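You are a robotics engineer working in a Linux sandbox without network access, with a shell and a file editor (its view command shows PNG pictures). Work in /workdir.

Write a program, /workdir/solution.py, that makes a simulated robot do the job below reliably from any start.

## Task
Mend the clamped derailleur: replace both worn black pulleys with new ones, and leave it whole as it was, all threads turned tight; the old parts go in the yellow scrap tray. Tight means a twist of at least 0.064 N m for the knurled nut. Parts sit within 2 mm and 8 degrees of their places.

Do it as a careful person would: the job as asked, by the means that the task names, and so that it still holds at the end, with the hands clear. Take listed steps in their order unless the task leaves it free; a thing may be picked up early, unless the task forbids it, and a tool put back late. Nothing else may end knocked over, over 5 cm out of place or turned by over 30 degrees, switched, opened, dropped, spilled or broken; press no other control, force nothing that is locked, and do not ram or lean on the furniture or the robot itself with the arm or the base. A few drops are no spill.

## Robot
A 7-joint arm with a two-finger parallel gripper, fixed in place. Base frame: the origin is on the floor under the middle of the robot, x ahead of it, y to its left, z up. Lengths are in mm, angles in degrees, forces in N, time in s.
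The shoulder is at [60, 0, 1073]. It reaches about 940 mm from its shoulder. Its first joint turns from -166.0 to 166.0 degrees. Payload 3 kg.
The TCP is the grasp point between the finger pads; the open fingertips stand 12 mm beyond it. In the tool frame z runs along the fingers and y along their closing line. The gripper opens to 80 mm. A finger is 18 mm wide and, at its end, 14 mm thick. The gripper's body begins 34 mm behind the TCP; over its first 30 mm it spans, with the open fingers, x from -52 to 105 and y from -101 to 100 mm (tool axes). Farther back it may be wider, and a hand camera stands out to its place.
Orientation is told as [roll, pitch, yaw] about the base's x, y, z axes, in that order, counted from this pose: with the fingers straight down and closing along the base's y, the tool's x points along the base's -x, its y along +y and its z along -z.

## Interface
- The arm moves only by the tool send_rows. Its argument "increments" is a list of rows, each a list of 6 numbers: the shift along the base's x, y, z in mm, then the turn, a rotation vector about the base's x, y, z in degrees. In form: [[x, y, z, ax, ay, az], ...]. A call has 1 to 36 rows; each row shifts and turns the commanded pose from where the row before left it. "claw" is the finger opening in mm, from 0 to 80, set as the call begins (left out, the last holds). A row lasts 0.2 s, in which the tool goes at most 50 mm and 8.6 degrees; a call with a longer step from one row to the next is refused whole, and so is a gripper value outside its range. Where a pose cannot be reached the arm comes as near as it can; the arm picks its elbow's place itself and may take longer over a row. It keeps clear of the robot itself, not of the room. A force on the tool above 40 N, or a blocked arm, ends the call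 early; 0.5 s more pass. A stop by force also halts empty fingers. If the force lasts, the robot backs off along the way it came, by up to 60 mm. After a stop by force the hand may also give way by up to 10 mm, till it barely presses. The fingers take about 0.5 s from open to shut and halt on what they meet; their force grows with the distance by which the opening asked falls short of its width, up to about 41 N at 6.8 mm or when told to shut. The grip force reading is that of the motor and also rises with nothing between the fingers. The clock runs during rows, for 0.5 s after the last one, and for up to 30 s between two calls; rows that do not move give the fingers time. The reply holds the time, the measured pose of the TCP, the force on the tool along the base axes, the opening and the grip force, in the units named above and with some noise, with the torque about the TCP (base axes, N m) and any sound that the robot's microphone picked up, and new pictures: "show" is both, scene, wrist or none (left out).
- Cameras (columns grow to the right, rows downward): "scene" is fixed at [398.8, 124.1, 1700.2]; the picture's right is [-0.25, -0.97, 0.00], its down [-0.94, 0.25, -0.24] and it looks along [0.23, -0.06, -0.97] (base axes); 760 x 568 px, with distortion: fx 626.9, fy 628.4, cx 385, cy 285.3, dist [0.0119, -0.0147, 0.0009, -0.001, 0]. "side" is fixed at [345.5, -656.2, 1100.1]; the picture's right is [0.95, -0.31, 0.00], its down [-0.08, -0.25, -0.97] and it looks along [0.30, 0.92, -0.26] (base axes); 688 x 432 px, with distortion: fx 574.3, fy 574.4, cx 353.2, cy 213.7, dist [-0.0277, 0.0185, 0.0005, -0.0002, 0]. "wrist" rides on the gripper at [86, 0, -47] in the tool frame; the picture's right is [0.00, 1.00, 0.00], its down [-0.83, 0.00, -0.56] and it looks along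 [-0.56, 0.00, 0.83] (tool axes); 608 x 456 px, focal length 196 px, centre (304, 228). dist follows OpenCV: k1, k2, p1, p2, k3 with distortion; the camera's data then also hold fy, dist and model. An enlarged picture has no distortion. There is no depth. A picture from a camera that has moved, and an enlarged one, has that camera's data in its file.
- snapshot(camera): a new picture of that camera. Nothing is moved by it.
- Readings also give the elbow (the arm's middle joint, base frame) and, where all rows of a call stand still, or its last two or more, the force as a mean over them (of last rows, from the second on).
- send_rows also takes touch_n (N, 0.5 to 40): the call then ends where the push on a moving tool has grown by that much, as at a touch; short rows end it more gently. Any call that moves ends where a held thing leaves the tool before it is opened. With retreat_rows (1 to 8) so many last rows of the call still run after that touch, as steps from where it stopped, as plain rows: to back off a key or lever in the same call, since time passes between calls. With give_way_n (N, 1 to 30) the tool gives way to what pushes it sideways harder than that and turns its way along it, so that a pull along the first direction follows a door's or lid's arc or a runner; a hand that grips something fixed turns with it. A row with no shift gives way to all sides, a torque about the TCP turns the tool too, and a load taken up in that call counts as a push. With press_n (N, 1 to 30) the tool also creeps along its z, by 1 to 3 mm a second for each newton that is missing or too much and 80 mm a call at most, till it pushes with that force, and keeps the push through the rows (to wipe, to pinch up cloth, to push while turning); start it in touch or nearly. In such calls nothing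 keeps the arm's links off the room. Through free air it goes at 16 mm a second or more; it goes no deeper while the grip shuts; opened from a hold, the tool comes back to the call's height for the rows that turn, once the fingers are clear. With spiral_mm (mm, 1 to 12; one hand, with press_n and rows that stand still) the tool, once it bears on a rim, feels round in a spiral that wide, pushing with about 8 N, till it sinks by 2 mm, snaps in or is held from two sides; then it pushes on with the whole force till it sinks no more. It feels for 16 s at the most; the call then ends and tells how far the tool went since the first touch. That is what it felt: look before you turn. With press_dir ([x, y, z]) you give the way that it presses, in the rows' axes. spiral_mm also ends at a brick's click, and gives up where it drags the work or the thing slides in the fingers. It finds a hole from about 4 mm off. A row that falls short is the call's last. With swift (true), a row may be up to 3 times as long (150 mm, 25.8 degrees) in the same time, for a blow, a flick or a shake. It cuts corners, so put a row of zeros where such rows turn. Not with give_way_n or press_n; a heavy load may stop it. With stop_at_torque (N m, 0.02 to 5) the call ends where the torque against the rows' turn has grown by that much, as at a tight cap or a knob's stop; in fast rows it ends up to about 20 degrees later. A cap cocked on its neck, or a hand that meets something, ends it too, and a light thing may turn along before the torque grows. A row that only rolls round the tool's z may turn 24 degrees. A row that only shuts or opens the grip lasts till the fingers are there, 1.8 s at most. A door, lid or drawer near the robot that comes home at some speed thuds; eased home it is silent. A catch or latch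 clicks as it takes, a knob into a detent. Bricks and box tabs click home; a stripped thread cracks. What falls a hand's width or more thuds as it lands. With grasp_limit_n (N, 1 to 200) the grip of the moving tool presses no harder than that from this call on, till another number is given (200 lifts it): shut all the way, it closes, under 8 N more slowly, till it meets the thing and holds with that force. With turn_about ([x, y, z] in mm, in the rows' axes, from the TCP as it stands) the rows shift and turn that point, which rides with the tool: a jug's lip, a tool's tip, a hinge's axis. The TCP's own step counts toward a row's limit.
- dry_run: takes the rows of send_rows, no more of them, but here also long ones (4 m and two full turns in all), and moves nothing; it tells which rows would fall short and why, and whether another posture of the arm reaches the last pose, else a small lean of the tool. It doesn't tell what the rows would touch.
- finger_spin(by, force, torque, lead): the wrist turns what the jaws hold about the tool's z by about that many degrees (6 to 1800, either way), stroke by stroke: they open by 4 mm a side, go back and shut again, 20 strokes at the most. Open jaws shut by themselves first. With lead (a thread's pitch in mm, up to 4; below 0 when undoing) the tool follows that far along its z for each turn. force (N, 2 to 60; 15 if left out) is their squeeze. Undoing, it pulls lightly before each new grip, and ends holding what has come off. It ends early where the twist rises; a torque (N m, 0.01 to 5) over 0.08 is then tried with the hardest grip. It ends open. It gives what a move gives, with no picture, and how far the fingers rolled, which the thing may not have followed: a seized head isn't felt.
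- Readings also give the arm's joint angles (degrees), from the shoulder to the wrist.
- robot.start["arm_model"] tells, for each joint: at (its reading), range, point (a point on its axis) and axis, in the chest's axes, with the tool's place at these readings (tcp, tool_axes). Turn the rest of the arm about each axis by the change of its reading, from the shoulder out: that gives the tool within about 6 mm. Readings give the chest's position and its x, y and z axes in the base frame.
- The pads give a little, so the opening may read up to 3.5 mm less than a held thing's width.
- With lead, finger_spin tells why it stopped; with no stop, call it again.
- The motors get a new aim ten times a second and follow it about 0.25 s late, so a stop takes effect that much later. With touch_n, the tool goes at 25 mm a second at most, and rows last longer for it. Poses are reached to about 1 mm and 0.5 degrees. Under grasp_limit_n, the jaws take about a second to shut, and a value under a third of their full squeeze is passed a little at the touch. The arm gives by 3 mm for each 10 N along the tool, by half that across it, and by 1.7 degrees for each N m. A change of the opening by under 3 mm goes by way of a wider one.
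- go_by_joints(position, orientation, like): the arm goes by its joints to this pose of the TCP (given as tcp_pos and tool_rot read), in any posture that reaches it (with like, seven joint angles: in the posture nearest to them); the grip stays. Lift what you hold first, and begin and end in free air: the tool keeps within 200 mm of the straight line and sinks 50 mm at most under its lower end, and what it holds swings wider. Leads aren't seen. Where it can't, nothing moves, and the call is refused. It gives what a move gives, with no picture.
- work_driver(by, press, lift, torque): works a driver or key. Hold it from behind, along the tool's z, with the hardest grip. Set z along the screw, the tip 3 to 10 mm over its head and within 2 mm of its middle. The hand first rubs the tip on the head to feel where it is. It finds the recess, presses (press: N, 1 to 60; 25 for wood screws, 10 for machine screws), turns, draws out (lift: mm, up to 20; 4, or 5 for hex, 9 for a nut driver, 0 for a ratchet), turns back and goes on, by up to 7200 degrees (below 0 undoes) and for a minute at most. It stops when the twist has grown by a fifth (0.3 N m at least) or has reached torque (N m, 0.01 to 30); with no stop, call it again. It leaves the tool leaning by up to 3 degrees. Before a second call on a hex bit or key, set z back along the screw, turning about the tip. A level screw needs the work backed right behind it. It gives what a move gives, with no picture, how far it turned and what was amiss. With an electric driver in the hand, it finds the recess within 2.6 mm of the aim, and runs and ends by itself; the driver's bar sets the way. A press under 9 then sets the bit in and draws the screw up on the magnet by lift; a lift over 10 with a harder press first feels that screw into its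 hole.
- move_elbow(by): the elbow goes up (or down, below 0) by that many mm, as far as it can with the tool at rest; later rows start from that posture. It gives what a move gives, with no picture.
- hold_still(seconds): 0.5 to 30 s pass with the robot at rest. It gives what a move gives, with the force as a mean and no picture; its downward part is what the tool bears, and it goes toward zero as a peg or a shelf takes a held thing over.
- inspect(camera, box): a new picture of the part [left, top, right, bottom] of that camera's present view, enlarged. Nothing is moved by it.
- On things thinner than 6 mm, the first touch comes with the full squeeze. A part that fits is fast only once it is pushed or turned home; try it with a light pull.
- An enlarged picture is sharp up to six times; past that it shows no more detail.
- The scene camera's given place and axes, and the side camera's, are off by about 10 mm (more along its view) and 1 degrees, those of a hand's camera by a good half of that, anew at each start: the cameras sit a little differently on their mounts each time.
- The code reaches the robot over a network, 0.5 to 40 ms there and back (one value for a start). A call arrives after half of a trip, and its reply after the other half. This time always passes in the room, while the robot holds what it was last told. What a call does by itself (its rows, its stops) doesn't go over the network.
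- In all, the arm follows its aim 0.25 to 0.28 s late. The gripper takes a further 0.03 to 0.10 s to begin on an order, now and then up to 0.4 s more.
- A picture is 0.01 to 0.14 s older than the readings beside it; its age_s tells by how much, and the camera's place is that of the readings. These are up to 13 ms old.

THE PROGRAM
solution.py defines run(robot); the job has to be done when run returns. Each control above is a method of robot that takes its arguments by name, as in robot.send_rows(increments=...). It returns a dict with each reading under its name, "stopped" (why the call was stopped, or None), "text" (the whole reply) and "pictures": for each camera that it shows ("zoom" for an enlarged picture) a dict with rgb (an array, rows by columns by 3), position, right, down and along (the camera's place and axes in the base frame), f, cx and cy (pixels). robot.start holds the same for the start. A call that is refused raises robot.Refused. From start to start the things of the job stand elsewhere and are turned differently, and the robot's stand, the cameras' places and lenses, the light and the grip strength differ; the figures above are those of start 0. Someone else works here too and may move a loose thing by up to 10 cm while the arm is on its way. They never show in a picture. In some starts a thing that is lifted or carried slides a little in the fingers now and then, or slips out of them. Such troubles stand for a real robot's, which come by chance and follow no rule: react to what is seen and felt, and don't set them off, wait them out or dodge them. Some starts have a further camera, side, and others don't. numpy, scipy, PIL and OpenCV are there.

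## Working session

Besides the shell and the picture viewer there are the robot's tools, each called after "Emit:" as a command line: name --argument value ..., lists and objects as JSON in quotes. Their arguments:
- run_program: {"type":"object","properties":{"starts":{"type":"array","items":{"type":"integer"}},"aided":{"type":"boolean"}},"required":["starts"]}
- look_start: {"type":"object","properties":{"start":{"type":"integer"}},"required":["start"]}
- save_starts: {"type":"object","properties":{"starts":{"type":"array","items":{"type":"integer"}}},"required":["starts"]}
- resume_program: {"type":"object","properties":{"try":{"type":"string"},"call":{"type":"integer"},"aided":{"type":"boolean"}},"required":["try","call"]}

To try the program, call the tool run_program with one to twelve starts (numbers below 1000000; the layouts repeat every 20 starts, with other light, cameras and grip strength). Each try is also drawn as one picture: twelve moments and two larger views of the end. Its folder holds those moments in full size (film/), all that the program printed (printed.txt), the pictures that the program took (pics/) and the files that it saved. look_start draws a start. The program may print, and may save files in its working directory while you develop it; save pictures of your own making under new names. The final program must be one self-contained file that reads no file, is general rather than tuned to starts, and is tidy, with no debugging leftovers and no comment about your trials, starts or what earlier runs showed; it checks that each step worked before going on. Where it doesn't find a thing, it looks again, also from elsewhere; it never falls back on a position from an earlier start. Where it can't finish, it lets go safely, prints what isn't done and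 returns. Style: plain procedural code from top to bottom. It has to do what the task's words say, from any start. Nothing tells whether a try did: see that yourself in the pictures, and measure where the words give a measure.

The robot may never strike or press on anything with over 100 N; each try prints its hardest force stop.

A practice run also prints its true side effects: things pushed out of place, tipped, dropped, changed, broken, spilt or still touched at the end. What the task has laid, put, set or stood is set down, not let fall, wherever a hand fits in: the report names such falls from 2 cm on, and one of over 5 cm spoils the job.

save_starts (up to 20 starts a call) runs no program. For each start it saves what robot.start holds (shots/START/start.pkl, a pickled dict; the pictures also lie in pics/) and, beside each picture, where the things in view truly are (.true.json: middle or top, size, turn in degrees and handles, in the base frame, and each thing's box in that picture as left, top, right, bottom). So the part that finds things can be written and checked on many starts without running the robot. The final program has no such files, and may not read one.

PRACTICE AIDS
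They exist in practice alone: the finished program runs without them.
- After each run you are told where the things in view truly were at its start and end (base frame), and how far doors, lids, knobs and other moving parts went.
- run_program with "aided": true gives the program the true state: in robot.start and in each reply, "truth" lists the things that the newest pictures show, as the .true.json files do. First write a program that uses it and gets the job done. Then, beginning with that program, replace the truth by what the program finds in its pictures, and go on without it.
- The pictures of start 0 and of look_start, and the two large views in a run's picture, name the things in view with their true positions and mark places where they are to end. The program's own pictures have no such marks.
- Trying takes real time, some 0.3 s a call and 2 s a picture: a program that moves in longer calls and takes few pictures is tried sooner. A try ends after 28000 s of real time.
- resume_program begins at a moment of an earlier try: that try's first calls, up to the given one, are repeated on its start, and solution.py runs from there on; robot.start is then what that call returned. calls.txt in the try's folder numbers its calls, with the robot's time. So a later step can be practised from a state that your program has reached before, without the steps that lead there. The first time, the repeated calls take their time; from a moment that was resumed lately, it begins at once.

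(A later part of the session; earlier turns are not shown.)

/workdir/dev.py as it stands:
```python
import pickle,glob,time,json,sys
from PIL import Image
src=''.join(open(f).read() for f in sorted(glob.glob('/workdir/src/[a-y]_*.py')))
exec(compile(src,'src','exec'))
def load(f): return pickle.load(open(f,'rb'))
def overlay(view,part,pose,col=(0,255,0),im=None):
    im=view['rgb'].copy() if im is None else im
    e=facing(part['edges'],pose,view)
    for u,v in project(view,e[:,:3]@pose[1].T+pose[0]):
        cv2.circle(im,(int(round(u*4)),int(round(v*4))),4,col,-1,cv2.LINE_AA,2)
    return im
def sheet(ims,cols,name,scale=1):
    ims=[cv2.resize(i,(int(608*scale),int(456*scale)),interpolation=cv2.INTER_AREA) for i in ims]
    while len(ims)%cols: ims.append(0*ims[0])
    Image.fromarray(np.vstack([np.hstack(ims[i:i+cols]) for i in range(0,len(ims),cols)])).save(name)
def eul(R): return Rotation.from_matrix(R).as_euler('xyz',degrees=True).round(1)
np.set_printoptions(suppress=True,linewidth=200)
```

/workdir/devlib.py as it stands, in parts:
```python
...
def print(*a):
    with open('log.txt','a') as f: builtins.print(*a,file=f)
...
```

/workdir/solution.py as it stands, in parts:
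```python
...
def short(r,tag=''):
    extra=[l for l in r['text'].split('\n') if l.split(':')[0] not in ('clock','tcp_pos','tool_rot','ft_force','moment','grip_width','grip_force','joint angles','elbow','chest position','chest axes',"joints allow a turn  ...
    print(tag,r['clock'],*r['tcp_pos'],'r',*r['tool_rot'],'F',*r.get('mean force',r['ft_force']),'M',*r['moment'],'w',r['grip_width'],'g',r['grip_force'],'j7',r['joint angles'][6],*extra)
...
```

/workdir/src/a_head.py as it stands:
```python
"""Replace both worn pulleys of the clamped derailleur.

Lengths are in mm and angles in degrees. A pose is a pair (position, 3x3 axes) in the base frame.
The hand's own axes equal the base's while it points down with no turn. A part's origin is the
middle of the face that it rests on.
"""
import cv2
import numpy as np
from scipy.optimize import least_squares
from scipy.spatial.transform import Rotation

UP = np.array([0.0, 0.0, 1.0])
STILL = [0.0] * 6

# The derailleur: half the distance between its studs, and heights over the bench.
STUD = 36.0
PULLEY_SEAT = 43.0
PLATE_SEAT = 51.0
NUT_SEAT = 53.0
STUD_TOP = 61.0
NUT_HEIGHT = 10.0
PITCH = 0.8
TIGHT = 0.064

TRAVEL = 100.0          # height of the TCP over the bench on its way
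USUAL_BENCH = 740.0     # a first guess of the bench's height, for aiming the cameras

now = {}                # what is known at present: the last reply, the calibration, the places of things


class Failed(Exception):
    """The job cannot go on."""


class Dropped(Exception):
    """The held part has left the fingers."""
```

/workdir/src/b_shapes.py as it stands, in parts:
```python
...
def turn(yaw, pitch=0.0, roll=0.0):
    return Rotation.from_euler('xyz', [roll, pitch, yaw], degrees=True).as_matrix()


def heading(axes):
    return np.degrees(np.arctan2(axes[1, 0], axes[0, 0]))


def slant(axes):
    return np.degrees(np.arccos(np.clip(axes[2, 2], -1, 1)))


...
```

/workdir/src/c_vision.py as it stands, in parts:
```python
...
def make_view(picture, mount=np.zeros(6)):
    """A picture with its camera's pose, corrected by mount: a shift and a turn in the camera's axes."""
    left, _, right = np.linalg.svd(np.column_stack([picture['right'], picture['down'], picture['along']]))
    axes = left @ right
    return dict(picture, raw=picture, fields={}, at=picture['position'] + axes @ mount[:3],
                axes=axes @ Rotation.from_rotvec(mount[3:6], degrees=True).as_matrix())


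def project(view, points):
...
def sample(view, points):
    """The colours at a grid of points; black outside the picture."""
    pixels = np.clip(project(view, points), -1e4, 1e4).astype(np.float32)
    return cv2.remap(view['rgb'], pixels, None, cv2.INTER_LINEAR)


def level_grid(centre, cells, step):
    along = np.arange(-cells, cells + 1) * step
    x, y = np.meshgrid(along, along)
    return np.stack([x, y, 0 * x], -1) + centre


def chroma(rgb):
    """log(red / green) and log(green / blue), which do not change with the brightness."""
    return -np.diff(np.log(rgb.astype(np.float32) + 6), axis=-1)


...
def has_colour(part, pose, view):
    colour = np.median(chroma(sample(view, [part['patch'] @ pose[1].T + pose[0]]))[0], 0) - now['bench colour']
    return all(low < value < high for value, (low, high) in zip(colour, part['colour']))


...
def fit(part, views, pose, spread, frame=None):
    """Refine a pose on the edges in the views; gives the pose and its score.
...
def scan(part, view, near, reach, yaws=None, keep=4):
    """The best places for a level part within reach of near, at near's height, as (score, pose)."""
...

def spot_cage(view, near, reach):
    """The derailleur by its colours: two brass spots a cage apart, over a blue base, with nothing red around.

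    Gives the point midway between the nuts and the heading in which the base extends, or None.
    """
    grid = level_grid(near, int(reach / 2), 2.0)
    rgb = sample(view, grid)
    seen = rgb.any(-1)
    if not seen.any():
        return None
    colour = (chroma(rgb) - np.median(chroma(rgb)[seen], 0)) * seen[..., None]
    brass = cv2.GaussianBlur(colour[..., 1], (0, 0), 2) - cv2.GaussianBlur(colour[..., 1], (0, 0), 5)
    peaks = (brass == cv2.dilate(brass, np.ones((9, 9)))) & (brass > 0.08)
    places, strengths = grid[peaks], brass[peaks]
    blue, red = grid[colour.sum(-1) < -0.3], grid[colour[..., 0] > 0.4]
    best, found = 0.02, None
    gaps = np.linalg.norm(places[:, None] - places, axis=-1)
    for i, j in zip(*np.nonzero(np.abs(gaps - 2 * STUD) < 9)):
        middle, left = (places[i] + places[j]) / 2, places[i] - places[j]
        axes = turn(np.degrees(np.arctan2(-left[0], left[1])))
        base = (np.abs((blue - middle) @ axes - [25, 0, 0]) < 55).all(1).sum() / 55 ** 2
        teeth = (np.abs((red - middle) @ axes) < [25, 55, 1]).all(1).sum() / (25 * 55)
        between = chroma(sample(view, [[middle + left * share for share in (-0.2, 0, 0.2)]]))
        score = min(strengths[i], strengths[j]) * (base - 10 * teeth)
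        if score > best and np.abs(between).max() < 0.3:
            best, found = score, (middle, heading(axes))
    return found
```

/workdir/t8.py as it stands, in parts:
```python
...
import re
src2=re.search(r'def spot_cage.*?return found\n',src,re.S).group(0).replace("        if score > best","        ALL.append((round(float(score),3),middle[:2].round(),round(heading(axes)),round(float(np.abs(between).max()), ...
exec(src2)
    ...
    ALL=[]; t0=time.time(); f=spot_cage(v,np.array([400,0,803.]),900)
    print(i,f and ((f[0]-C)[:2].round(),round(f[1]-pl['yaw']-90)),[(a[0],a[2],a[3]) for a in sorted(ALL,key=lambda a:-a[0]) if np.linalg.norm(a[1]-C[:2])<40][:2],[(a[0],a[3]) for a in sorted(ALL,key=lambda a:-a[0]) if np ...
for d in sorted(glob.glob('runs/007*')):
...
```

```bash
cd /workdir && cat > t9.py <<'EOF'
from dev import *
ims=[]
for d,n in (('runs/006_start0','hand0'),('runs/006_start0','hand90'),('runs/006_start13','hand0'),('runs/006_start13','hand90')):
    D=load(f'{d}/{n}.pkl'); v=make_view(D['pic']); tcp=np.array(D['r']['tcp_pos']); print(tcp,D['r']['tool_rot'],v['at'],D['r']['grip_width'])
    ax=np.array([1.,0,0])
    g=np.arange(-130,130,.35); X,Zz=np.meshgrid(g,-g+70)
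    im=sample(v,tcp+X[...,None]*ax+Zz[...,None]*UP).copy()
    for k in range(-120,130,20):
        i=int((k+130)/.35); im[::6,i]=(0,255,0); im[int((200-(k+80))/.35)%im.shape[0],::6]=(0,255,0)
    ims.append(im)
Image.fromarray(np.hstack([ims[0],ims[1]])).save('pics/m6.png')
EOF
python3 t9.py
```

```text
[669.3  95.1 859.6] [-0.2, 0.1, -0.2] [ 345.5 -656.2 1100.1] 80.3
[667.9  95.  859.3] [0.0, 0.0, 90.4] [ 345.5 -656.2 1100.1] 80.3
[618.7 295.1 860.4] [0.1, 0.1, -0.4] [ 144.6 -320.4 1150.5] 80.0
[617.2 294.7 859.7] [0.1, 0.2, 90.3] [ 144.6 -320.4 1150.5] 80.0
```

View /workdir/pics/m6.png

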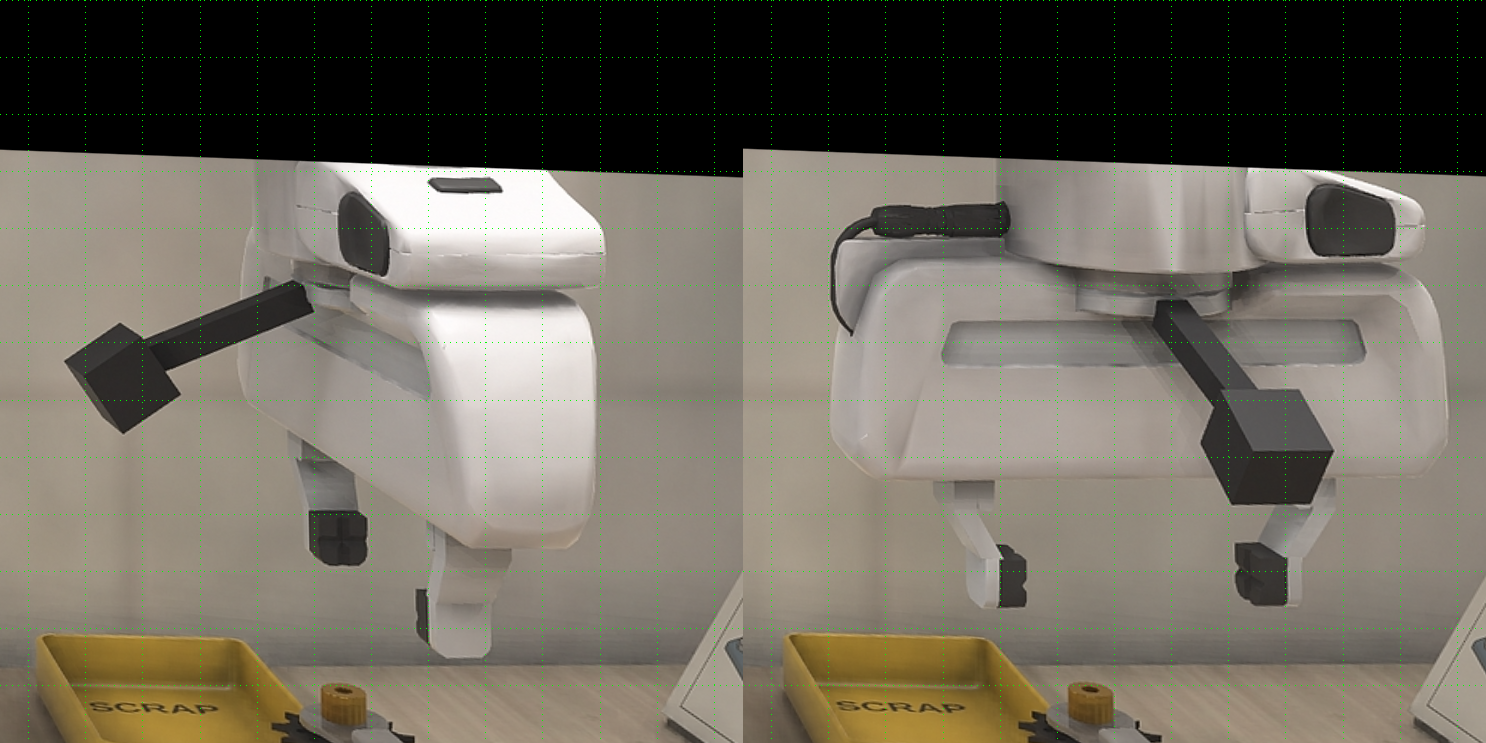

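```bash
cd /workdir && cat > t10.py <<'EOF'
from dev import *
ims=[];ims2=[]
for d in sorted(glob.glob('runs/007*')):
    D=load(f'{d}/high0.pkl'); m=load(d+'/mount.pkl'); v=make_view(D['pic'],m); X=load(d+'/nuts.pkl'); C=X.mean(0); C[2]=740
    h=D['r']['tool_rot'][2]; R=turn(h)
    grid=level_grid(np.zeros(3),110,3.)[::-1,::-1].transpose(1,0,2)@R.T+C-R@[60,0,0]
    rgb=sample(v,grid); seen=rgb.any(-1)
    col=chroma(cv2.GaussianBlur(rgb,(0,0),1.0))
    loc=(grid-C)@R
    front=seen&(np.abs(loc[...,0]+150)<100)&(np.abs(loc[...,1])<180)
    ref=np.median(col[front],0); col=col-ref
    lum=np.log(rgb.sum(-1)+20.); lum-=np.median(lum[front])
    plain=(np.abs(col).max(-1)<.045)&(np.abs(col.sum(-1))<.05)&(np.abs(lum)<.6)&seen
    plain=cv2.morphologyEx(plain.astype(np.uint8),cv2.MORPH_OPEN,np.ones((5,5)))
    n,lab=cv2.connectedComponents(plain,connectivity=4); k=np.bincount(lab[front&(plain>0)]).argmax()
    bench=lab==k
    out=rgb.copy(); out[bench]=out[bench]//2+np.uint8([0,100,0]); out[(plain>0)&~bench]=(255,0,255)
    hull=cv2.convexHull(cv2.findNonZero(bench.astype(np.uint8))); cv2.polylines(out,[hull],True,(255,0,0))
    ims.append(out); print(d[-7:],ref.round(3))
Image.fromarray(np.vstack([np.hstack(ims[i:i+4]) for i in range(0,12,4)])).resize((1500,1125)).save('pics/m7.png')
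EOF
python3 t10.py
```

```text
_start1 [0.098 0.153]
start12 [0.089 0.128]
start13 [0.109 0.163]
start15 [0.121 0.164]
start18 [0.08  0.151]
start19 [0.06 0.15]
_start2 [0.151 0.169]
_start4 [0.065 0.119]
_start5 [0.203 0.234]
_start6 [0.164 0.225]
_start7 [0.079 0.152]
_start9 [0.085 0.174]
```

View /workdir/pics/m7.png

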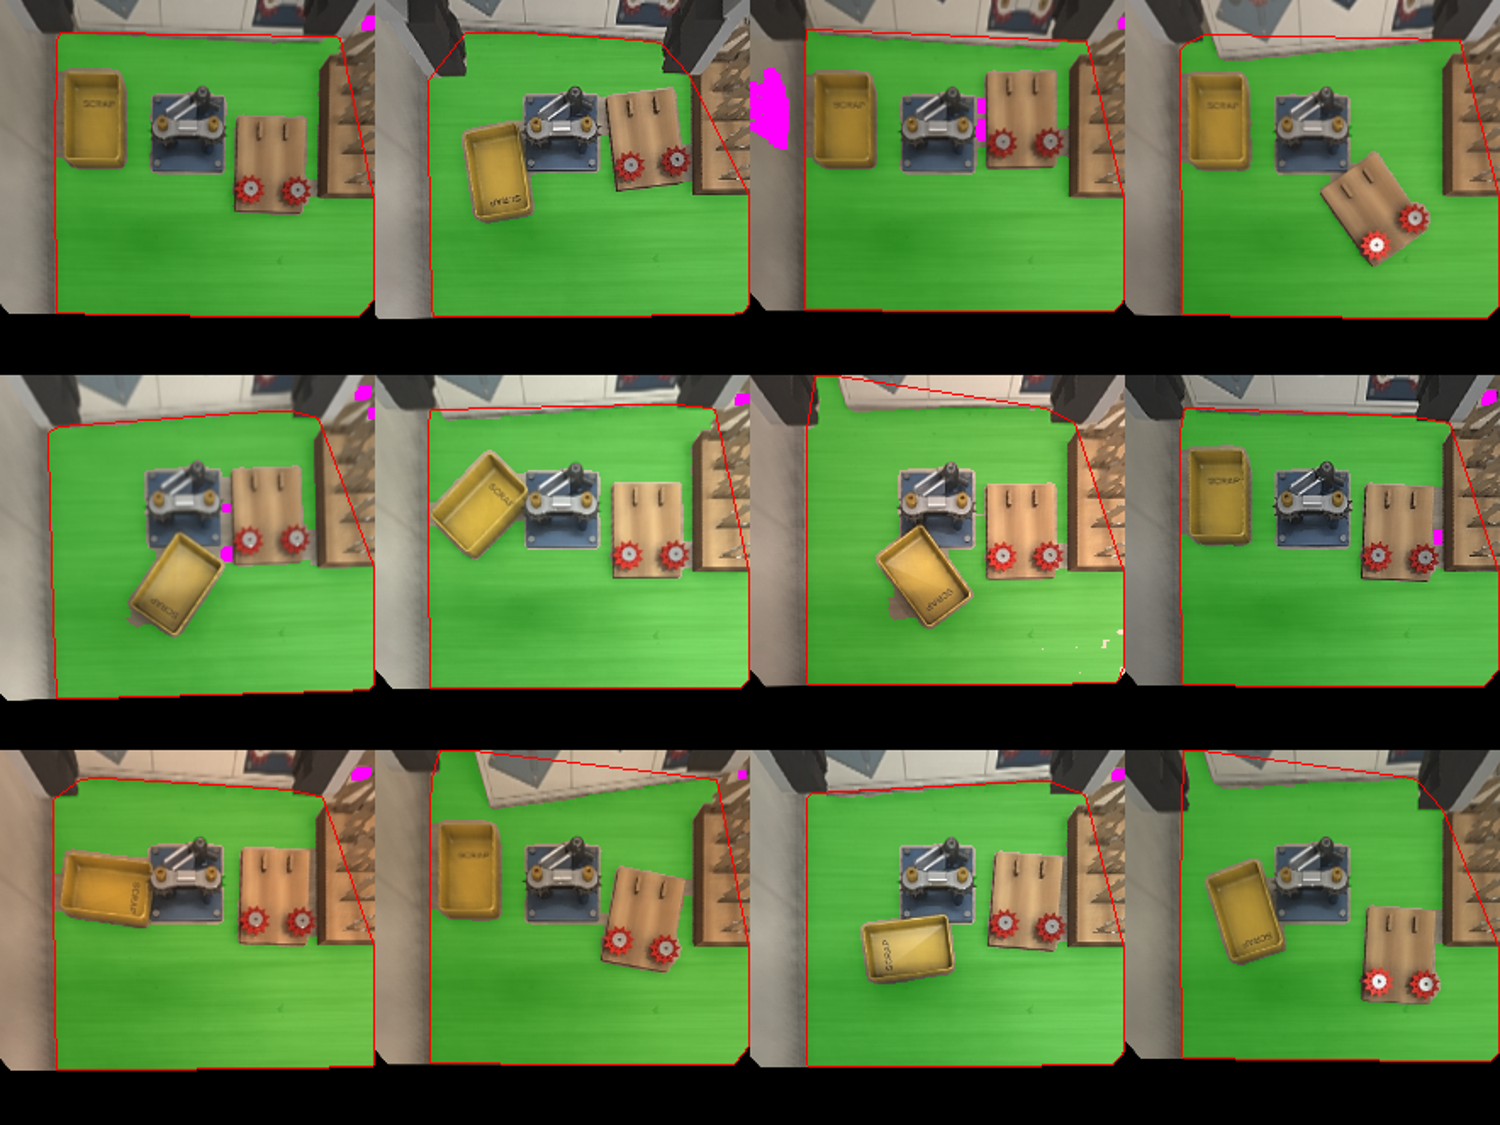

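```bash
cd /workdir && python3 - <<'EOF'
import re
s=open('src/c_vision.py').read()
s=s[:s.index('def spot_cage')]
s+='''def spot_cage(view, near, reach):
    """The derailleur by its colours: two brass spots on a grey plate, over a blue base, with nothing red around.

    Gives the point midway between the nuts' tops and the heading in which the base extends, or None.
    """
    tops, ground = (level_grid(near - UP * drop, int(reach / 2), 2.0) for drop in (0, NUT_SEAT))
    seen = sample(view, tops).any(-1) & sample(view, ground).any(-1)
    if not seen.any():
        return None
    usual = np.median(chroma(sample(view, ground))[seen], 0)
    high, low = ((chroma(sample(view, grid)) - usual) * seen[..., None] for grid in (tops, ground))
    brass = cv2.GaussianBlur(high[..., 1], (0, 0), 2) - cv2.GaussianBlur(high[..., 1], (0, 0), 5)
    peaks = (brass == cv2.dilate(brass, np.ones((9, 9)))) & (brass > 0.05)
    places, strengths = tops[peaks], np.minimum(brass[peaks], 0.12)
    blue, red = ground[low.sum(-1) < -0.3], tops[high[..., 0] > 0.5]
    misfit = np.abs(np.linalg.norm(places[:, None] - places, axis=-1) - 2 * STUD) / 12
    best, found = 0.015, None
    for i, j in zip(*np.nonzero(misfit < 1)):
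        middle, left = (places[i] + places[j]) / 2, places[i] - places[j]
        axes = turn(np.degrees(np.arctan2(-left[0], left[1])))
        base = (np.abs((blue - middle) @ axes - [35, 0, 0]) < 60).all(1).sum() / 60 ** 2
        teeth = (np.abs((red - middle) @ axes) < [25, 55, 1]).all(1).sum() / (25 * 55)
        plate = sample(view, [middle + np.outer(np.linspace(-0.28, 0.28, 9), left)])
        grey = np.mean(np.abs(chroma(plate) - usual + 0.09).max(-1) < 0.13)
        score = min(strengths[i], strengths[j]) * (base - 10 * teeth) * grey * (1 - misfit[i, j] ** 2)
        if score > best:
            best, found = score, (middle, heading(axes))
    return found


'''
open('src/c_vision.py','w').write(s)
t=open('t8.py').read()
t=t.replace("round(float(np.abs(between).max()),2)","round(float(grey),2)").replace(",round(time.time()-t0,1))",")").replace("[:3])","[:2])")
open('t8.py','w').write(t)
EOF
python3 t8.py | sed -e 's/array//g'
```

```text
0 (([-10.,   1.]), 0) [(0.051, 0, 1.0), (0.021, -180, 1.0)] [(0.015, 0.89), (0.007, 0.89)]
1 (([-10.,   0.]), 0) [(0.032, 0, 1.0), (0.009, -180, 1.0)] [(0.011, 0.89), (0.008, 0.56)]
2 (([8., 0.]), 0) [(0.039, 0, 1.0), (0.026, 26, 1.0)] [(0.02, 1.0), (0.011, 1.0)]
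3 (([-16.,  27.]), 0) [(0.056, 0, 1.0), (0.032, -180, 1.0)] [(0.02, 0.89), (0.014, 0.89)]
4 (([1., 2.]), 1) [(0.045, -44, 1.0), (0.017, 136, 1.0)] [(0.015, 0.78), (0.006, 0.78)]
5 (([10., -6.]), 0) [(0.046, 0, 1.0), (0.021, -180, 1.0)] [(0.014, 0.78), (0.006, 0.78)]
6 (([ 0., -3.]), 0) [(0.06, 0, 1.0), (0.027, -180, 1.0)] [(0.016, 0.67), (0.01, 0.44)]
7 (([4., 3.]), 0) [(0.041, 0, 1.0), (0.018, 44, 1.0)] [(0.006, 1.0), (0.005, 0.89)]
8 (([ 9., -2.]), -2) [(0.052, -2, 1.0), (0.027, 178, 1.0)] [(0.008, 0.89), (0.008, 0.56)]
9 (([-8.,  5.]), -1) [(0.053, 44, 1.0), (0.026, -136, 1.0)] [(0.006, 0.67), (0.006, 0.89)]
10 (([ 8., -8.]), 0) [(0.058, 0, 1.0), (0.028, -180, 1.0)] [(0.016, 0.78), (0.01, 0.89)]
11 (([14.,  1.]), 0) [(0.062, 0, 1.0), (0.029, -180, 1.0)] [(0.018, 1.0), (0.016, 0.67)]
12 (([-13.,  -4.]), 2) [(0.058, 2, 1.0), (0.028, -178, 1.0)] [(0.015, 0.67), (0.011, 0.67)]
13 (([  8., -31.]), 0) [(0.064, 0, 1.0), (0.028, -180, 1.0)] [(0.024, 0.89), (0.017, 0.78)]
14 (([-6.,  9.]), 0) [(0.056, 0, 1.0), (0.027, -180, 1.0)] [(0.011, 0.56), (0.009, 0.56)]
15 (([ 1., 27.]), 0) [(0.046, -45, 1.0), (0.021, 135, 1.0)] [(0.018, 0.89), (0.012, 0.78)]
16 (([-4.,  2.]), 0) [(0.064, 45, 1.0), (0.025, -135, 1.0)] [(0.014, 0.67), (0.009, 0.67)]
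17 (([10., 17.]), 0) [(0.065, 0, 1.0), (0.028, -180, 1.0)] [(0.024, 0.78), (0.012, 0.67)]
18 (([-22.,   7.]), 0) [(0.057, 0, 1.0), (0.022, -180, 1.0)] [(0.02, 1.0), (0.018, 1.0)]
19 (([0., 8.]), 1) [(0.062, 46, 1.0), (0.029, -134, 1.0)] [(0.016, 0.89), (0.014, 1.0)]
runs/007_start1 (([ 1., -1.]), 2) [(0.062, 2, 1.0), (0.026, -178, 1.0)]
runs/007_start12 (([-4., -4.]), 0) [(0.052, 0, 1.0), (0.022, -180, 1.0)]
runs/007_start13 (([-5.,  5.]), 2) [(0.061, 2, 1.0), (0.024, -178, 1.0)]
runs/007_start15 (([-1., -4.]), 1) [(0.064, -44, 1.0), (0.025, 136, 1.0)]
runs/007_start18 (([ 3., -2.]), 2) [(0.054, 2, 1.0), (0.021, -178, 1.0)]
runs/007_start19 (([-6.,  2.]), 2) [(0.059, 47, 1.0), (0.026, -133, 1.0)]
runs/007_start2 (([-6.,  0.]), 0) [(0.062, 0, 1.0), (0.025, 24, 0.56)]
runs/007_start4 (([0., 4.]), 2) [(0.064, -43, 1.0), (0.027, 137, 1.0)]
runs/007_start5 (([3., 2.]), 2) [(0.054, 2, 1.0), (0.023, -178, 1.0)]
runs/007_start6 (([ 3., -1.]), 2) [(0.063, 2, 1.0), (0.028, -178, 1.0)]
runs/007_start7 (([ 2., -1.]), 0) [(0.063, 0, 1.0), (0.025, -180, 1.0)]
runs/007_start9 (([-10.,  -3.]), 1) [(0.061, 46, 1.0), (0.025, -134, 1.0)]
```

```bash
cd /workdir && sed -i 's/best, found = 0.015, None/best, found = 0.02, None/' src/c_vision.py && cat > src/d_arm.py <<'EOF'
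# ---------------------------------------------------------------- the arm

def tcp():
    return np.array(now['reply']['tcp_pos'], float)


def azimuth(point):
    return np.degrees(np.arctan2(point[1], point[0]))


def angles():
    """The hand's yaw, pitch and roll; the last joint tells which full turn the yaw is in."""
    roll, pitch, yaw = now['reply']['tool_rot']
    rough = azimuth(tcp()) - now['reply']['joint angles'][6]
    return np.array([yaw + 360 * round((rough - yaw) / 360), pitch, roll])


def hand():
    return tcp(), turn(*angles())


def level(yaw):
    return np.array([yaw, 0.0, 0.0])


def can_turn_to(yaw, point):
    return -112 < yaw - azimuth(point) < 190


def send(rows, **options):
    now['reply'] = reply = now['robot'].send_rows(increments=np.asarray(rows, float).tolist(), **options)
    if now['held'] and reply['grip_width'] < now['held']['width'] - 2.5:
        now['held'] = None
        raise Dropped
    return reply


def move(point, aim=None, step=35, **options):
    """A straight move of the TCP, the hand turning to the angles aim. False if a touch ended it."""
    if aim is not None:
        now['aim'] = np.asarray(aim, float)
    start, shift = angles(), point - tcp()
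    count = int(max(np.linalg.norm(shift) / step, np.abs(now['aim'] - start).sum() / 8.4)) + 1
    axes = Rotation.from_matrix([turn(*between) for between in np.linspace(start, now['aim'], count + 1)])
    rows = np.column_stack([np.tile(shift / count, (count, 1)), (axes[1:] * axes[:-1].inv()).as_rotvec(degrees=True)])
    return not any(send(rows[first:first + 36], **options)['stopped'] for first in range(0, count, 36))


def rise(by, **options):
    return move(tcp() + UP * by, **options)


def settle(point, within=0.35):
    """Work off what a move has left over."""
    for _ in range(4):
        if np.linalg.norm((point - tcp()) * [1, 1, 0.6]) > within:
            move(point)


def open_to(width):
    now['held'] = None
    send([STILL], claw=min(80.0, float(width)))


def rolls(by, lift=0.0):
    count = int(abs(by) / 23.5) + 1
    return [[0, 0, lift / count, 0, 0, by / count]] * count


def look(point, half):
    """A picture of the hand's camera, at rest, enlarged to half mm on each side of point."""
    send([STILL])
    position, axes = hand()
    camera = dict(now['camera'], position=position + axes @ now['camera']['position'],
                  **{name: axes @ now['camera'][name] for name in ('right', 'down', 'along')})
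    view = make_view(camera, now['mount'])
    size = np.array(camera['rgb'].shape[1::-1])
    span = np.minimum(size / 2, half * view['f'] / np.linalg.norm(point - view['at']) * size / size[1])
    middle = np.clip(project(view, point), span, size - span)
    reply = now['robot'].inspect(camera='wrist', box=[int(v) for v in np.append(middle - span, middle + span)])
    return make_view(reply['pictures']['zoom'], now['mount'])


EOF
cat > src/e_rig.py <<'EOF'
# ---------------------------------------------------------------- finding the derailleur

def on_cage(ahead, left, height):
    """A point in the derailleur's own axes: from the middle of its cage, and over the bench."""
    return now['cage'] + turn(now['heading']) @ [ahead, left, height]


def set_cage(nut_tops, yaw):
    now['cage'], now['heading'] = nut_tops - UP * (NUT_SEAT + NUT_HEIGHT), yaw


def find_derailleur():
    """Spot it with the fixed camera, then confirm it from above with the hand's camera."""
    home = tcp()
    guess = np.array([400, 0, USUAL_BENCH + NUT_SEAT + NUT_HEIGHT])
    for swing in (None, -35, -70, 20):
        if swing is not None:
            move(np.append(tcp()[:2], home[2]))
            aside = turn(azimuth(home) + swing) @ [380, 0, home[2]]
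            move(aside, level(np.clip(0, azimuth(aside) - 90, azimuth(aside) + 90)), touch_n=10)
            send([STILL])
        found = None
        for camera in ('scene', 'wrist'):
            found = found or spot_cage(make_view(now['robot'].snapshot(camera=camera)['pictures'][camera]), guess, 900)
        if found and np.hypot(*found[0][:2]) < 900:
            set_cage(*found)
            move(on_cage(0, 0, 210), level(now['heading']), claw=30)
            found = spot_cage(look(found[0], 150), found[0], 120)
            if found:
                return set_cage(*found)
    raise Failed('the derailleur was not found')


def nut_pixels(view, reach):
    """Where the tops of the nuts show in the picture, by side."""
    top = dict(NUT, edges=NUT['edges'][NUT['edges'][:, 2] > 0])
    seen = []
    for side in (STUD, -STUD):
        rough = scan(top, view, on_cage(0, side, NUT_SEAT), reach)[0][1]
        pose, score = fit(top, [view], rough, [0.5, 0.5, 0, 0, 0, 0])
        if score > 0.3:
            seen.append((view['raw'], side, project(view, pose[0] + UP * NUT_HEIGHT)))
    return seen


def adjust(sightings, height, doubt):
    """Solve for the camera's mount and the cage's place that explain the sightings; gives their misses in mm."""
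    def misses(x):
        rows = []
        for picture, side, pixel in sightings:
            view, top = make_view(picture, x[:6]), x[6:9] + turn(x[9]) @ [0, side, 0]
            rows.append((project(view, top) - pixel) * np.linalg.norm(top - view['at']) / view['f'])
        return np.concatenate(rows + [x[:3] * 0.02, x[3:6] * 0.15, [(x[8] - height) * 0.15 / doubt]])

    start = np.concatenate([now['mount'], on_cage(0, 0, NUT_SEAT + NUT_HEIGHT), [now['heading']]])
    result = least_squares(misses, start, loss='soft_l1', f_scale=0.15)
    now['mount'] = result.x[:6]
    set_cage(result.x[6:9], result.x[9])
    return np.linalg.norm(result.fun[:-7].reshape(-1, 2), axis=1)


def feel_nut_top():
    """The height of the nuts' tops, by a light touch with the shut fingers."""
    above = on_cage(0, -STUD, NUT_SEAT + NUT_HEIGHT + FINGERTIP + 8)
    move(above + UP * 20, level(now['heading'] + 90), claw=0)
    move(above, step=10, touch_n=4)
    if move(above - UP * 16, step=2, touch_n=3):
        raise Failed('the nut was not felt where it was seen')
    send([STILL] * 3, press_n=4)
    height = tcp()[2] - FINGERTIP
    rise(30)
    return height


def calibrate():
    """Look at the nuts from all round, to learn both where the cage is and how the camera sits on the hand."""
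    for _ in range(2):
        views, sightings = [], []
        height = on_cage(0, 0, NUT_SEAT + NUT_HEIGHT)[2]
        for ahead, left, up, yaw, pitch in ((30, 0, 170, 0, 0), (0, 0, 110, 0, 0), (0, 20, 130, -70, 0),
                                            (0, 0, 100, -80, 0), (0, 0, 120, 30, -15), (0, 0, 110, 45, 22),
                                            (0, 0, 100, 170, 0), (0, -30, 130, 130, 0), (0, 0, 100, 90, 0)):
            move(on_cage(ahead, left, up), [now['heading'] + yaw, pitch, 0], claw=50)
            views.append(look(on_cage(0, 0, NUT_SEAT + NUT_HEIGHT), 55))
            sightings += nut_pixels(views[-1], 16)
            if sightings:
                adjust(sightings, height, 20)
        sightings = [seen for view in views for seen in nut_pixels(make_view(view['raw'], now['mount']), 2)]
        if len(sightings) >= 12 and np.median(adjust(sightings, height, 20)) < 0.4:
            adjust(sightings, feel_nut_top(), 0.1)
            return
        now['mount'] = np.zeros(6)
        find_derailleur()
    raise Failed('the nuts of the derailleur could not be measured')


EOF
python3 - <<'EOF'
s=open('/workdir/src/a_head.py').read()
s=s.replace("TRAVEL = 100.0 ","FINGERTIP = 12.2        # how far the fingers reach beyond the TCP\nTRAVEL = 100.0 ")
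open('/workdir/src/a_head.py','w').write(s)
EOF
cat > harness.py <<'EOF'


# ======== development harness
import builtins, pickle, sys, time, traceback
_t0=time.process_time()
def log(*a):
    with open('log.txt','a') as f: builtins.print(*[np.round(x,2).tolist() if isinstance(x,(np.ndarray,float,np.floating)) else x for x in a],file=f)
_skip=('clock','tcp_pos','tool_rot','ft_force','moment','grip_width','grip_force','joint angles','elbow','chest position','chest axes',"joints allow a turn about the tool's z of",'mean force','stops so far')
class _Spy:
    def __init__(s,r): s.r=r; s.start=r.start; s.Refused=r.Refused; s.n=0; s.pic=0; s.truth=r.start.get('truth')
    def __getattr__(s,name):
        f=getattr(s.r,name)
        def call(**k):
            r=f(**k); s.n+=1
            who='/'.join([x.name for x in traceback.extract_stack()[:-1] if x.filename.endswith('solution.py') and x.name not in('run','send','<genexpr>','call','wrapped')][-3:])
            if r.get('pictures'):
                s.pic+=1; s.truth=r.get('truth')
                for c,p in r['pictures'].items():
                    q=dict(p); q['rgb']=cv2.imencode('.png',p['rgb'])[1]
                    pickle.dump(dict(pic=q,r={a:b for a,b in now['reply'].items() if a not in('pictures','text','truth')},truth=s.truth,who=who,now={a:b for a,b in now.items() if a in('mount','cage','heading','bench colour','grip','aim')}),open(f'v{s.n:04d}.pkl','wb'))
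                log(f'#{s.n}',who,'PIC')
            else:
                extra=[l.split('; the commanded')[0].replace('the force on the tool changed by as much as was asked','touch') for l in r['text'].split('\n') if l.split(':')[0] not in _skip]
                log(f'#{s.n}',who,r['clock'],*r['tcp_pos'],'r',*r['tool_rot'],'F',*r.get('mean force',r['ft_force']),'Mz',r['moment'][2],'w',r['grip_width'],'g',r['grip_force'],*extra)
            return r
        return call
def _true(name,p):
    t=[x for x in (now['robot'].truth or []) if x['name']==name and 'centre' in x]
    if not t: return ''
    x=min(t,key=lambda x:np.linalg.norm(np.array(x['centre'])-p)); return f"TRUE {x['centre']} yaw {x['yaw']} tilt {x['tilt']}"
def _wrap(name,show):
    if name not in globals(): return
    f=globals()[name]
    def wrapped(*a,**k):
        r=f(*a,**k); log('   ',name,*show(r,*a,**k)); return r
    globals()[name]=wrapped
_wrap('fit',lambda r,part,views,*a,**k:(part['name'],len(views),r[0][0],'yaw',heading(r[0][1]),'slant',slant(r[0][1]),'score',float(r[1]),_true(part['name'],r[0][0])))
_wrap('adjust',lambda r,*a:(now['mount'],now['cage'],now['heading'],'miss',float(np.median(r)),float(r.max()),len(r)))
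_wrap('spot_cage',lambda r,*a:r or ['none'])
_wrap('feel_nut_top',lambda r:(r,))
_wrap('best_yaw',lambda r,*a,**k:(r,))
_wrap('free_spot',lambda r,*a,**k:(r,))
_wrap('tray_spot',lambda r,*a,**k:r)
_wrap('measure_grip',lambda r,*a,**k:(now['grip'][0],Rotation.from_matrix(now['grip'][1]).as_euler('xyz',degrees=True)))
_wrap('scan',lambda r,part,view,near,reach,*a,**k:(part['name'],near,reach,[(round(float(s),2),np.round(p[0][:2]).tolist()) for s,p in r[:2]]))
_run=run
def run(robot):
    try: _run(_Spy(robot))
    finally: log('cpu',time.process_time()-_t0)
EOF
cat > src/z_test.py <<'EOF'
def run(robot):
    now.update(robot=robot, reply=robot.start, held=None, mount=np.zeros(6))
    now['aim'] = angles()
    position, axes = hand()
    picture = robot.start['pictures']['wrist']
    now['camera'] = dict(picture, position=(picture['position'] - position) @ axes,
                         **{name: picture[name] @ axes for name in ('right', 'down', 'along')})
    find_derailleur()
    calibrate()
    move(on_cage(-90,0,270),level(now['heading']),claw=0)
    look(on_cage(0,0,0),1000)
    for yaw in (45,90,135):
        p=on_cage(0,STUD,NUT_SEAT+13.6)
        move(p+UP*35,level(now['heading']+yaw),claw=21); look(on_cage(0,STUD,58),18)
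        move(p,step=10,touch_n=5); settle(p); send([STILL],claw=0); look(on_cage(0,STUD,58),18); send([STILL],claw=21); rise(35)
EOF
cat > build.sh <<'EOF'
#!/bin/bash
cd /workdir
if [ "$1" = final ]; then cat src/[a-y]_*.py > solution.py; elif [ "$1" = test ]; then cat src/[a-y]_*.py src/z_test.py harness.py > solution.py; else cat src/[a-y]_*.py harness.py > solution.py; fi
python3 -m py_compile solution.py && wc -l solution.py
EOF
chmod +x build.sh && ./build.sh test
```

```text
539 solution.py
```

Emit:
run_program --starts '[1,3,9,12,15,18]' --aided true

```text
start 1: the program ran to its end; ended at 77 s after 72 calls; force stops 0; side effects: none; picture: runs/011_start1/film.png
truly, at the start (base frame, mm): cage plate middle [618.0, 195.0, 795.0], turned -90.0 degrees; new red pulley middle [544.0, 93.0, 762.0], turned -91.0 degrees; new red pulley middle [543.0, 17.0, 762.0], turned -91.0 degrees; knurled nut middle [618.0, 231.0, 798.0], turned -90.0 degrees; knurled nut middle [618.0, 159.0, 798.0], turned -90.0 degrees; worn black pulley middle [618.0, 231.0, 787.0], turned -90.0 degrees; worn black pulley middle [618.0, 159.0, 787.0], turned -90.0 degrees; yellow scrap tray top [658.0, 350.0, 744.0], turned -90.0 degrees
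truly, at the end (base frame, mm): cage plate middle [618.0, 195.0, 795.0], turned -90.0 degrees; new red pulley middle [544.0, 93.0, 762.0], turned -91.0 degrees; new red pulley middle [543.0, 17.0, 762.0], turned -91.0 degrees; knurled nut middle [618.0, 231.0, 798.0], turned -90.0 degrees; knurled nut middle [618.0, 159.0, 798.0], turned -90.0 degrees; worn black pulley middle [618.0, 231.0, 787.0], turned -90.0 degrees; worn black pulley middle [618.0, 159.0, 787.0], turned -90.0 degrees; yellow scrap tray top [658.0, 350.0, 744.0], turned -90.0 degrees; yellow scrap tray middle [658.0, 350.0, 753.0], turned -90.0 degrees; peg board middle [594.0, 54.0, 751.0], turned -91.0 degrees; leaflet middle [912.0, 171.0, 873.0], turned -92.0 degrees; shiny twenty-five-tooth sprocket middle [655.0, -90.0, 799.0], turned -90.0 degrees; shiny eighteen-tooth sprocket middle [606.0, -90.0, 785.0], turned -90.0 degrees; shiny fourteen-tooth sprocket middle [558.0, -90.0, 777.0], turned -90.0 degrees; slotted block middle [653.0, -90.0, 751.0], turned -90.0 degrees; shiny twenty-two-tooth sprocket middle [702.0, -90.0, 793.0], turned -90.0 degrees

start 3: the program ran to its end; ended at 80 s after 77 calls; force stops 0; side effects: none; picture: runs/011_start3/film.png
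truly, at the start (base frame, mm): cage plate middle [668.0, 195.0, 795.0], turned -90.0 degrees; new red pulley middle [554.0, 92.0, 762.0], turned -95.0 degrees; new red pulley middle [548.0, 16.0, 762.0], turned -95.0 degrees; knurled nut middle [668.0, 231.0, 798.0], turned -90.0 degrees; knurled nut middle [668.0, 159.0, 798.0], turned -90.0 degrees; worn black pulley middle [668.0, 231.0, 787.0], turned -90.0 degrees; worn black pulley middle [668.0, 159.0, 787.0], turned -90.0 degrees; yellow scrap tray top [708.0, 350.0, 744.0], turned -90.0 degrees; yellow scrap tray middle [708.0, 350.0, 753.0], turned -90.0 degrees; peg board middle [601.0, 50.0, 751.0], turned -95.0 degrees
truly, at the end (base frame, mm): cage plate middle [668.0, 195.0, 795.0], turned -90.0 degrees; new red pulley middle [554.0, 92.0, 762.0], turned -95.0 degrees; new red pulley middle [548.0, 16.0, 762.0], turned -95.0 degrees; knurled nut middle [668.0, 231.0, 798.0], turned -90.0 degrees; knurled nut middle [668.0, 159.0, 798.0], turned -90.0 degrees; worn black pulley middle [668.0, 231.0, 787.0], turned -90.0 degrees; worn black pulley middle [668.0, 159.0, 787.0], turned -90.0 degrees; yellow scrap tray top [708.0, 350.0, 744.0], turned -90.0 degrees; yellow scrap tray middle [708.0, 350.0, 753.0], turned -90.0 degrees; peg board middle [601.0, 50.0, 751.0], turned -95.0 degrees; leaflet middle [974.0, 112.0, 873.0], turned -91.0 degrees; shiny twenty-five-tooth sprocket middle [705.0, -90.0, 799.0], turned -90.0 degrees; shiny eighteen-tooth sprocket middle [656.0, -90.0, 785.0], turned -90.0 degrees; shiny fourteen-tooth sprocket middle [608.0, -90.0, 777.0], turned -90.0 degrees; slotted block middle [703.0, -90.0, 751.0], turned -90.0 degrees; shiny twenty-two-tooth sprocket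 middle [752.0, -90.0, 793.0], turned -90.0 degrees

start 9: the program ran to its end; ended at 83 s after 76 calls; force stops 0; side effects: none; picture: runs/011_start9/film.png
truly, at the start (base frame, mm): cage plate middle [370.0, 646.0, 795.0], turned -45.0 degrees; new red pulley middle [345.0, 467.0, 762.0], turned -48.0 degrees; new red pulley middle [395.0, 410.0, 762.0], turned -48.0 degrees; knurled nut middle [344.0, 671.0, 798.0], turned -45.0 degrees; knurled nut middle [395.0, 620.0, 798.0], turned -45.0 degrees; worn black pulley middle [344.0, 671.0, 787.0], turned -45.0 degrees; worn black pulley middle [395.0, 620.0, 787.0], turned -45.0 degrees; yellow scrap tray top [272.0, 699.0, 747.0], turned 152.0 degrees; shiny fourteen-tooth sprocket middle [529.0, 402.0, 777.0], turned -45.0 degrees; shiny eighteen-tooth sprocket middle [563.0, 436.0, 785.0], turned -45.0 degrees; peg board middle [407.0, 472.0, 751.0], turned -48.0 degrees; sprocket spacer middle [614.0, 315.0, 767.0], turned -45.0 degrees; shiny twenty-five-tooth sprocket middle [597.0, 470.0, 799.0], turned -45.0 degrees; sprocket spacer middle [660.0, 360.0, 767.0], turned -45.0 degrees; slotted block middle [596.0, 469.0, 751.0], turned -45.0 degrees; shiny twenty-two-tooth sprocket middle [631.0, 504.0, 793.0], turned -45.0 degrees
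truly, at the end (base frame, mm): cage plate middle [370.0, 645.0, 795.0], turned -45.0 degrees; new red pulley middle [345.0, 467.0, 762.0], turned -48.0 degrees; new red pulley middle [395.0, 410.0, 762.0], turned -48.0 degrees; knurled nut middle [344.0, 671.0, 798.0], turned -45.0 degrees; knurled nut middle [395.0, 620.0, 798.0], turned -45.0 degrees; worn black pulley middle [344.0, 671.0, 787.0], turned -45.0 degrees; worn black pulley middle [395.0, 620.0, 787.0], turned -45.0 degrees; yellow scrap tray top [272.0, 699.0, 747.0], turned 152.0 degrees; yellow scrap tray middle [272.0, 700.0, 756.0], turned 152.0 degrees; peg board middle [407.0, 472.0, 751.0], turned -48.0 degrees; leaflet middle [613.0, 837.0, 873.0], turned -43.0 degrees; shiny twenty-five-tooth sprocket middle [597.0, 470.0, 799.0], turned -45.0 degrees; shiny eighteen-tooth sprocket middle [563.0, 436.0, 785.0], turned -45.0 degrees; shiny fourteen-tooth sprocket middle [529.0, 402.0, 777.0], turned -45.0 degrees; slotted block middle [596.0, 469.0, 751.0], turned -45.0 degrees; shiny twenty-two-tooth sprocket middle [631.0, 504.0, 793.0], turned -45.0 degrees

start 12: the program ran to its end; ended at 84 s after 77 calls; force stops 0; side effects: none; picture: runs/011_start12/film.png
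truly, at the start (base frame, mm): cage plate middle [618.0, 395.0, 795.0], turned -90.0 degrees; new red pulley middle [579.0, 283.0, 762.0], turned -84.0 degrees; new red pulley middle [588.0, 208.0, 762.0], turned -84.0 degrees; knurled nut middle [618.0, 431.0, 798.0], turned -90.0 degrees; knurled nut middle [618.0, 359.0, 798.0], turned -90.0 degrees; worn black pulley middle [618.0, 431.0, 787.0], turned -90.0 degrees; worn black pulley middle [618.0, 359.0, 787.0], turned -90.0 degrees; yellow scrap tray top [571.0, 498.0, 747.0], turned 98.0 degrees; sprocket spacer middle [557.0, -12.0, 767.0], turned -90.0 degrees; shiny fourteen-tooth sprocket middle [558.0, 110.0, 777.0], turned -90.0 degrees; lockring middle [553.0, -100.0, 747.0], turned -90.0 degrees; sprocket spacer middle [621.0, -12.0, 767.0], turned -90.0 degrees; shiny eighteen-tooth sprocket middle [606.0, 110.0, 785.0], turned -90.0 degrees; axle end cap middle [553.0, -180.0, 750.0], turned -90.0 degrees; shiny twenty-five-tooth sprocket middle [655.0, 110.0, 799.0], turned -90.0 degrees; peg board middle [653.0, -12.0, 754.0], turned -90.0 degrees
truly, at the end (base frame, mm): cage plate middle [618.0, 395.0, 795.0], turned -90.0 degrees; new red pulley middle [579.0, 283.0, 762.0], turned -84.0 degrees; new red pulley middle [588.0, 208.0, 762.0], turned -84.0 degrees; knurled nut middle [618.0, 431.0, 798.0], turned -90.0 degrees; knurled nut middle [618.0, 359.0, 798.0], turned -90.0 degrees; worn black pulley middle [618.0, 431.0, 787.0], turned -90.0 degrees; worn black pulley middle [618.0, 359.0, 787.0], turned -90.0 degrees; yellow scrap tray top [571.0, 498.0, 747.0], turned 98.0 degrees; yellow scrap tray middle [571.0, 499.0, 756.0], turned 98.0 degrees; peg board middle [633.0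, 251.0, 751.0], turned -84.0 degrees; leaflet middle [916.0, 381.0, 873.0], turned -94.0 degrees; shiny twenty-five-tooth sprocket middle [655.0, 110.0, 799.0], turned -90.0 degrees; shiny eighteen-tooth sprocket middle [606.0, 110.0, 785.0], turned -90.0 degrees; shiny fourteen-tooth sprocket middle [558.0, 110.0, 777.0], turned -90.0 degrees; shiny twenty-two-tooth sprocket middle [702.0, 110.0, 793.0], turned -90.0 degrees; slotted block middle [653.0, 110.0, 751.0], turned -90.0 degrees

start 15: the program ran to its end; ended at 79 s after 72 calls; force stops 0; side effects: none; picture: runs/011_start15/film.png
truly, at the start (base frame, mm): cage plate middle [540.0, -334.0, 795.0], turned -135.0 degrees; new red pulley middle [349.0, -290.0, 762.0], turned -100.0 degrees; new red pulley middle [336.0, -365.0, 762.0], turned -100.0 degrees; knurled nut middle [565.0, -309.0, 798.0], turned -135.0 degrees; knurled nut middle [514.0, -360.0, 798.0], turned -135.0 degrees; worn black pulley middle [565.0, -309.0, 787.0], turned -135.0 degrees; worn black pulley middle [514.0, -360.0, 787.0], turned -135.0 degrees; yellow scrap tray top [677.0, -253.0, 744.0], turned -135.0 degrees; shiny fourteen-tooth sprocket middle [295.0, -493.0, 777.0], turned -135.0 degrees; sprocket spacer middle [209.0, -579.0, 767.0], turned -135.0 degrees; shiny eighteen-tooth sprocket middle [330.0, -528.0, 785.0], turned -135.0 degrees; sprocket spacer middle [254.0, -624.0, 767.0], turned -135.0 degrees; lockring middle [144.0, -639.0, 747.0], turned -135.0 degrees; shiny twenty-five-tooth sprocket middle [364.0, -562.0, 799.0], turned -135.0 degrees; peg board middle [276.0, -647.0, 754.0], turned -135.0 degrees; slotted block middle [363.0, -561.0, 751.0], turned -135.0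 degrees
truly, at the end (base frame, mm): cage plate middle [540.0, -334.0, 795.0], turned -135.0 degrees; new red pulley middle [349.0, -290.0, 762.0], turned -100.0 degrees; new red pulley middle [336.0, -365.0, 762.0], turned -100.0 degrees; knurled nut middle [565.0, -309.0, 798.0], turned -135.0 degrees; knurled nut middle [514.0, -360.0, 798.0], turned -135.0 degrees; worn black pulley middle [565.0, -309.0, 787.0], turned -135.0 degrees; worn black pulley middle [514.0, -360.0, 787.0], turned -135.0 degrees; yellow scrap tray top [677.0, -253.0, 744.0], turned -135.0 degrees; yellow scrap tray middle [677.0, -253.0, 753.0], turned -135.0 degrees; peg board middle [391.0, -336.0, 751.0], turned -100.0 degrees; leaflet middle [705.0, -559.0, 873.0], turned -130.0 degrees; shiny twenty-five-tooth sprocket middle [364.0, -562.0, 799.0], turned -135.0 degrees; shiny eighteen-tooth sprocket middle [330.0, -528.0, 785.0], turned -135.0 degrees; shiny fourteen-tooth sprocket middle [295.0, -493.0, 777.0], turned -135.0 degrees; slotted block middle [363.0, -561.0, 751.0], turned -135.0 degrees; shiny twenty-two-tooth sprocket middle [398.0, -596.0, 793.0], turned -135.0 degrees

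start 18: the program ran to its end; ended at 82 s after 72 calls; force stops 0; side effects: none; picture: runs/011_start18/film.png
truly, at the start (base frame, mm): cage plate middle [718.0, 295.0, 795.0], turned -90.0 degrees; new red pulley middle [679.0, 192.0, 762.0], turned -90.0 degrees; new red pulley middle [680.0, 116.0, 762.0], turned -90.0 degrees; knurled nut middle [718.0, 331.0, 798.0], turned -90.0 degrees; knurled nut middle [718.0, 259.0, 798.0], turned -90.0 degrees; worn black pulley middle [718.0, 331.0, 787.0], turned -90.0 degrees; worn black pulley middle [718.0, 259.0, 787.0], turned -90.0 degrees; yellow scrap tray top [610.0, 310.0, 747.0], turned 54.0 degrees; sprocket spacer middle [657.0, -112.0, 767.0], turned -90.0 degrees; lockring middle [653.0, -200.0, 747.0], turned -90.0 degrees; axle end cap middle [653.0, -280.0, 750.0], turned -90.0 degrees; shiny fourteen-tooth sprocket middle [658.0, 10.0, 777.0], turned -90.0 degrees
truly, at the end (base frame, mm): cage plate middle [718.0, 295.0, 795.0], turned -90.0 degrees; new red pulley middle [679.0, 192.0, 762.0], turned -90.0 degrees; new red pulley middle [680.0, 116.0, 762.0], turned -90.0 degrees; knurled nut middle [718.0, 331.0, 798.0], turned -90.0 degrees; knurled nut middle [718.0, 259.0, 798.0], turned -90.0 degrees; worn black pulley middle [718.0, 331.0, 787.0], turned -90.0 degrees; worn black pulley middle [718.0, 259.0, 787.0], turned -90.0 degrees; yellow scrap tray top [610.0, 310.0, 747.0], turned 54.0 degrees; yellow scrap tray middle [609.0, 310.0, 756.0], turned 54.0 degrees; peg board middle [729.0, 154.0, 751.0], turned -90.0 degrees; leaflet middle [1008.0, 269.0, 873.0], turned -87.0 degrees; shiny twenty-five-tooth sprocket middle [755.0, 10.0, 799.0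], turned -90.0 degrees; shiny eighteen-tooth sprocket middle [706.0, 10.0, 785.0], turned -90.0 degrees; shiny fourteen-tooth sprocket middle [658.0, 10.0, 777.0], turned -90.0 degrees; slotted block middle [753.0, 10.0, 751.0], turned -90.0 degrees; shiny twenty-two-tooth sprocket middle [802.0, 10.0, 793.0], turned -90.0 degrees
```

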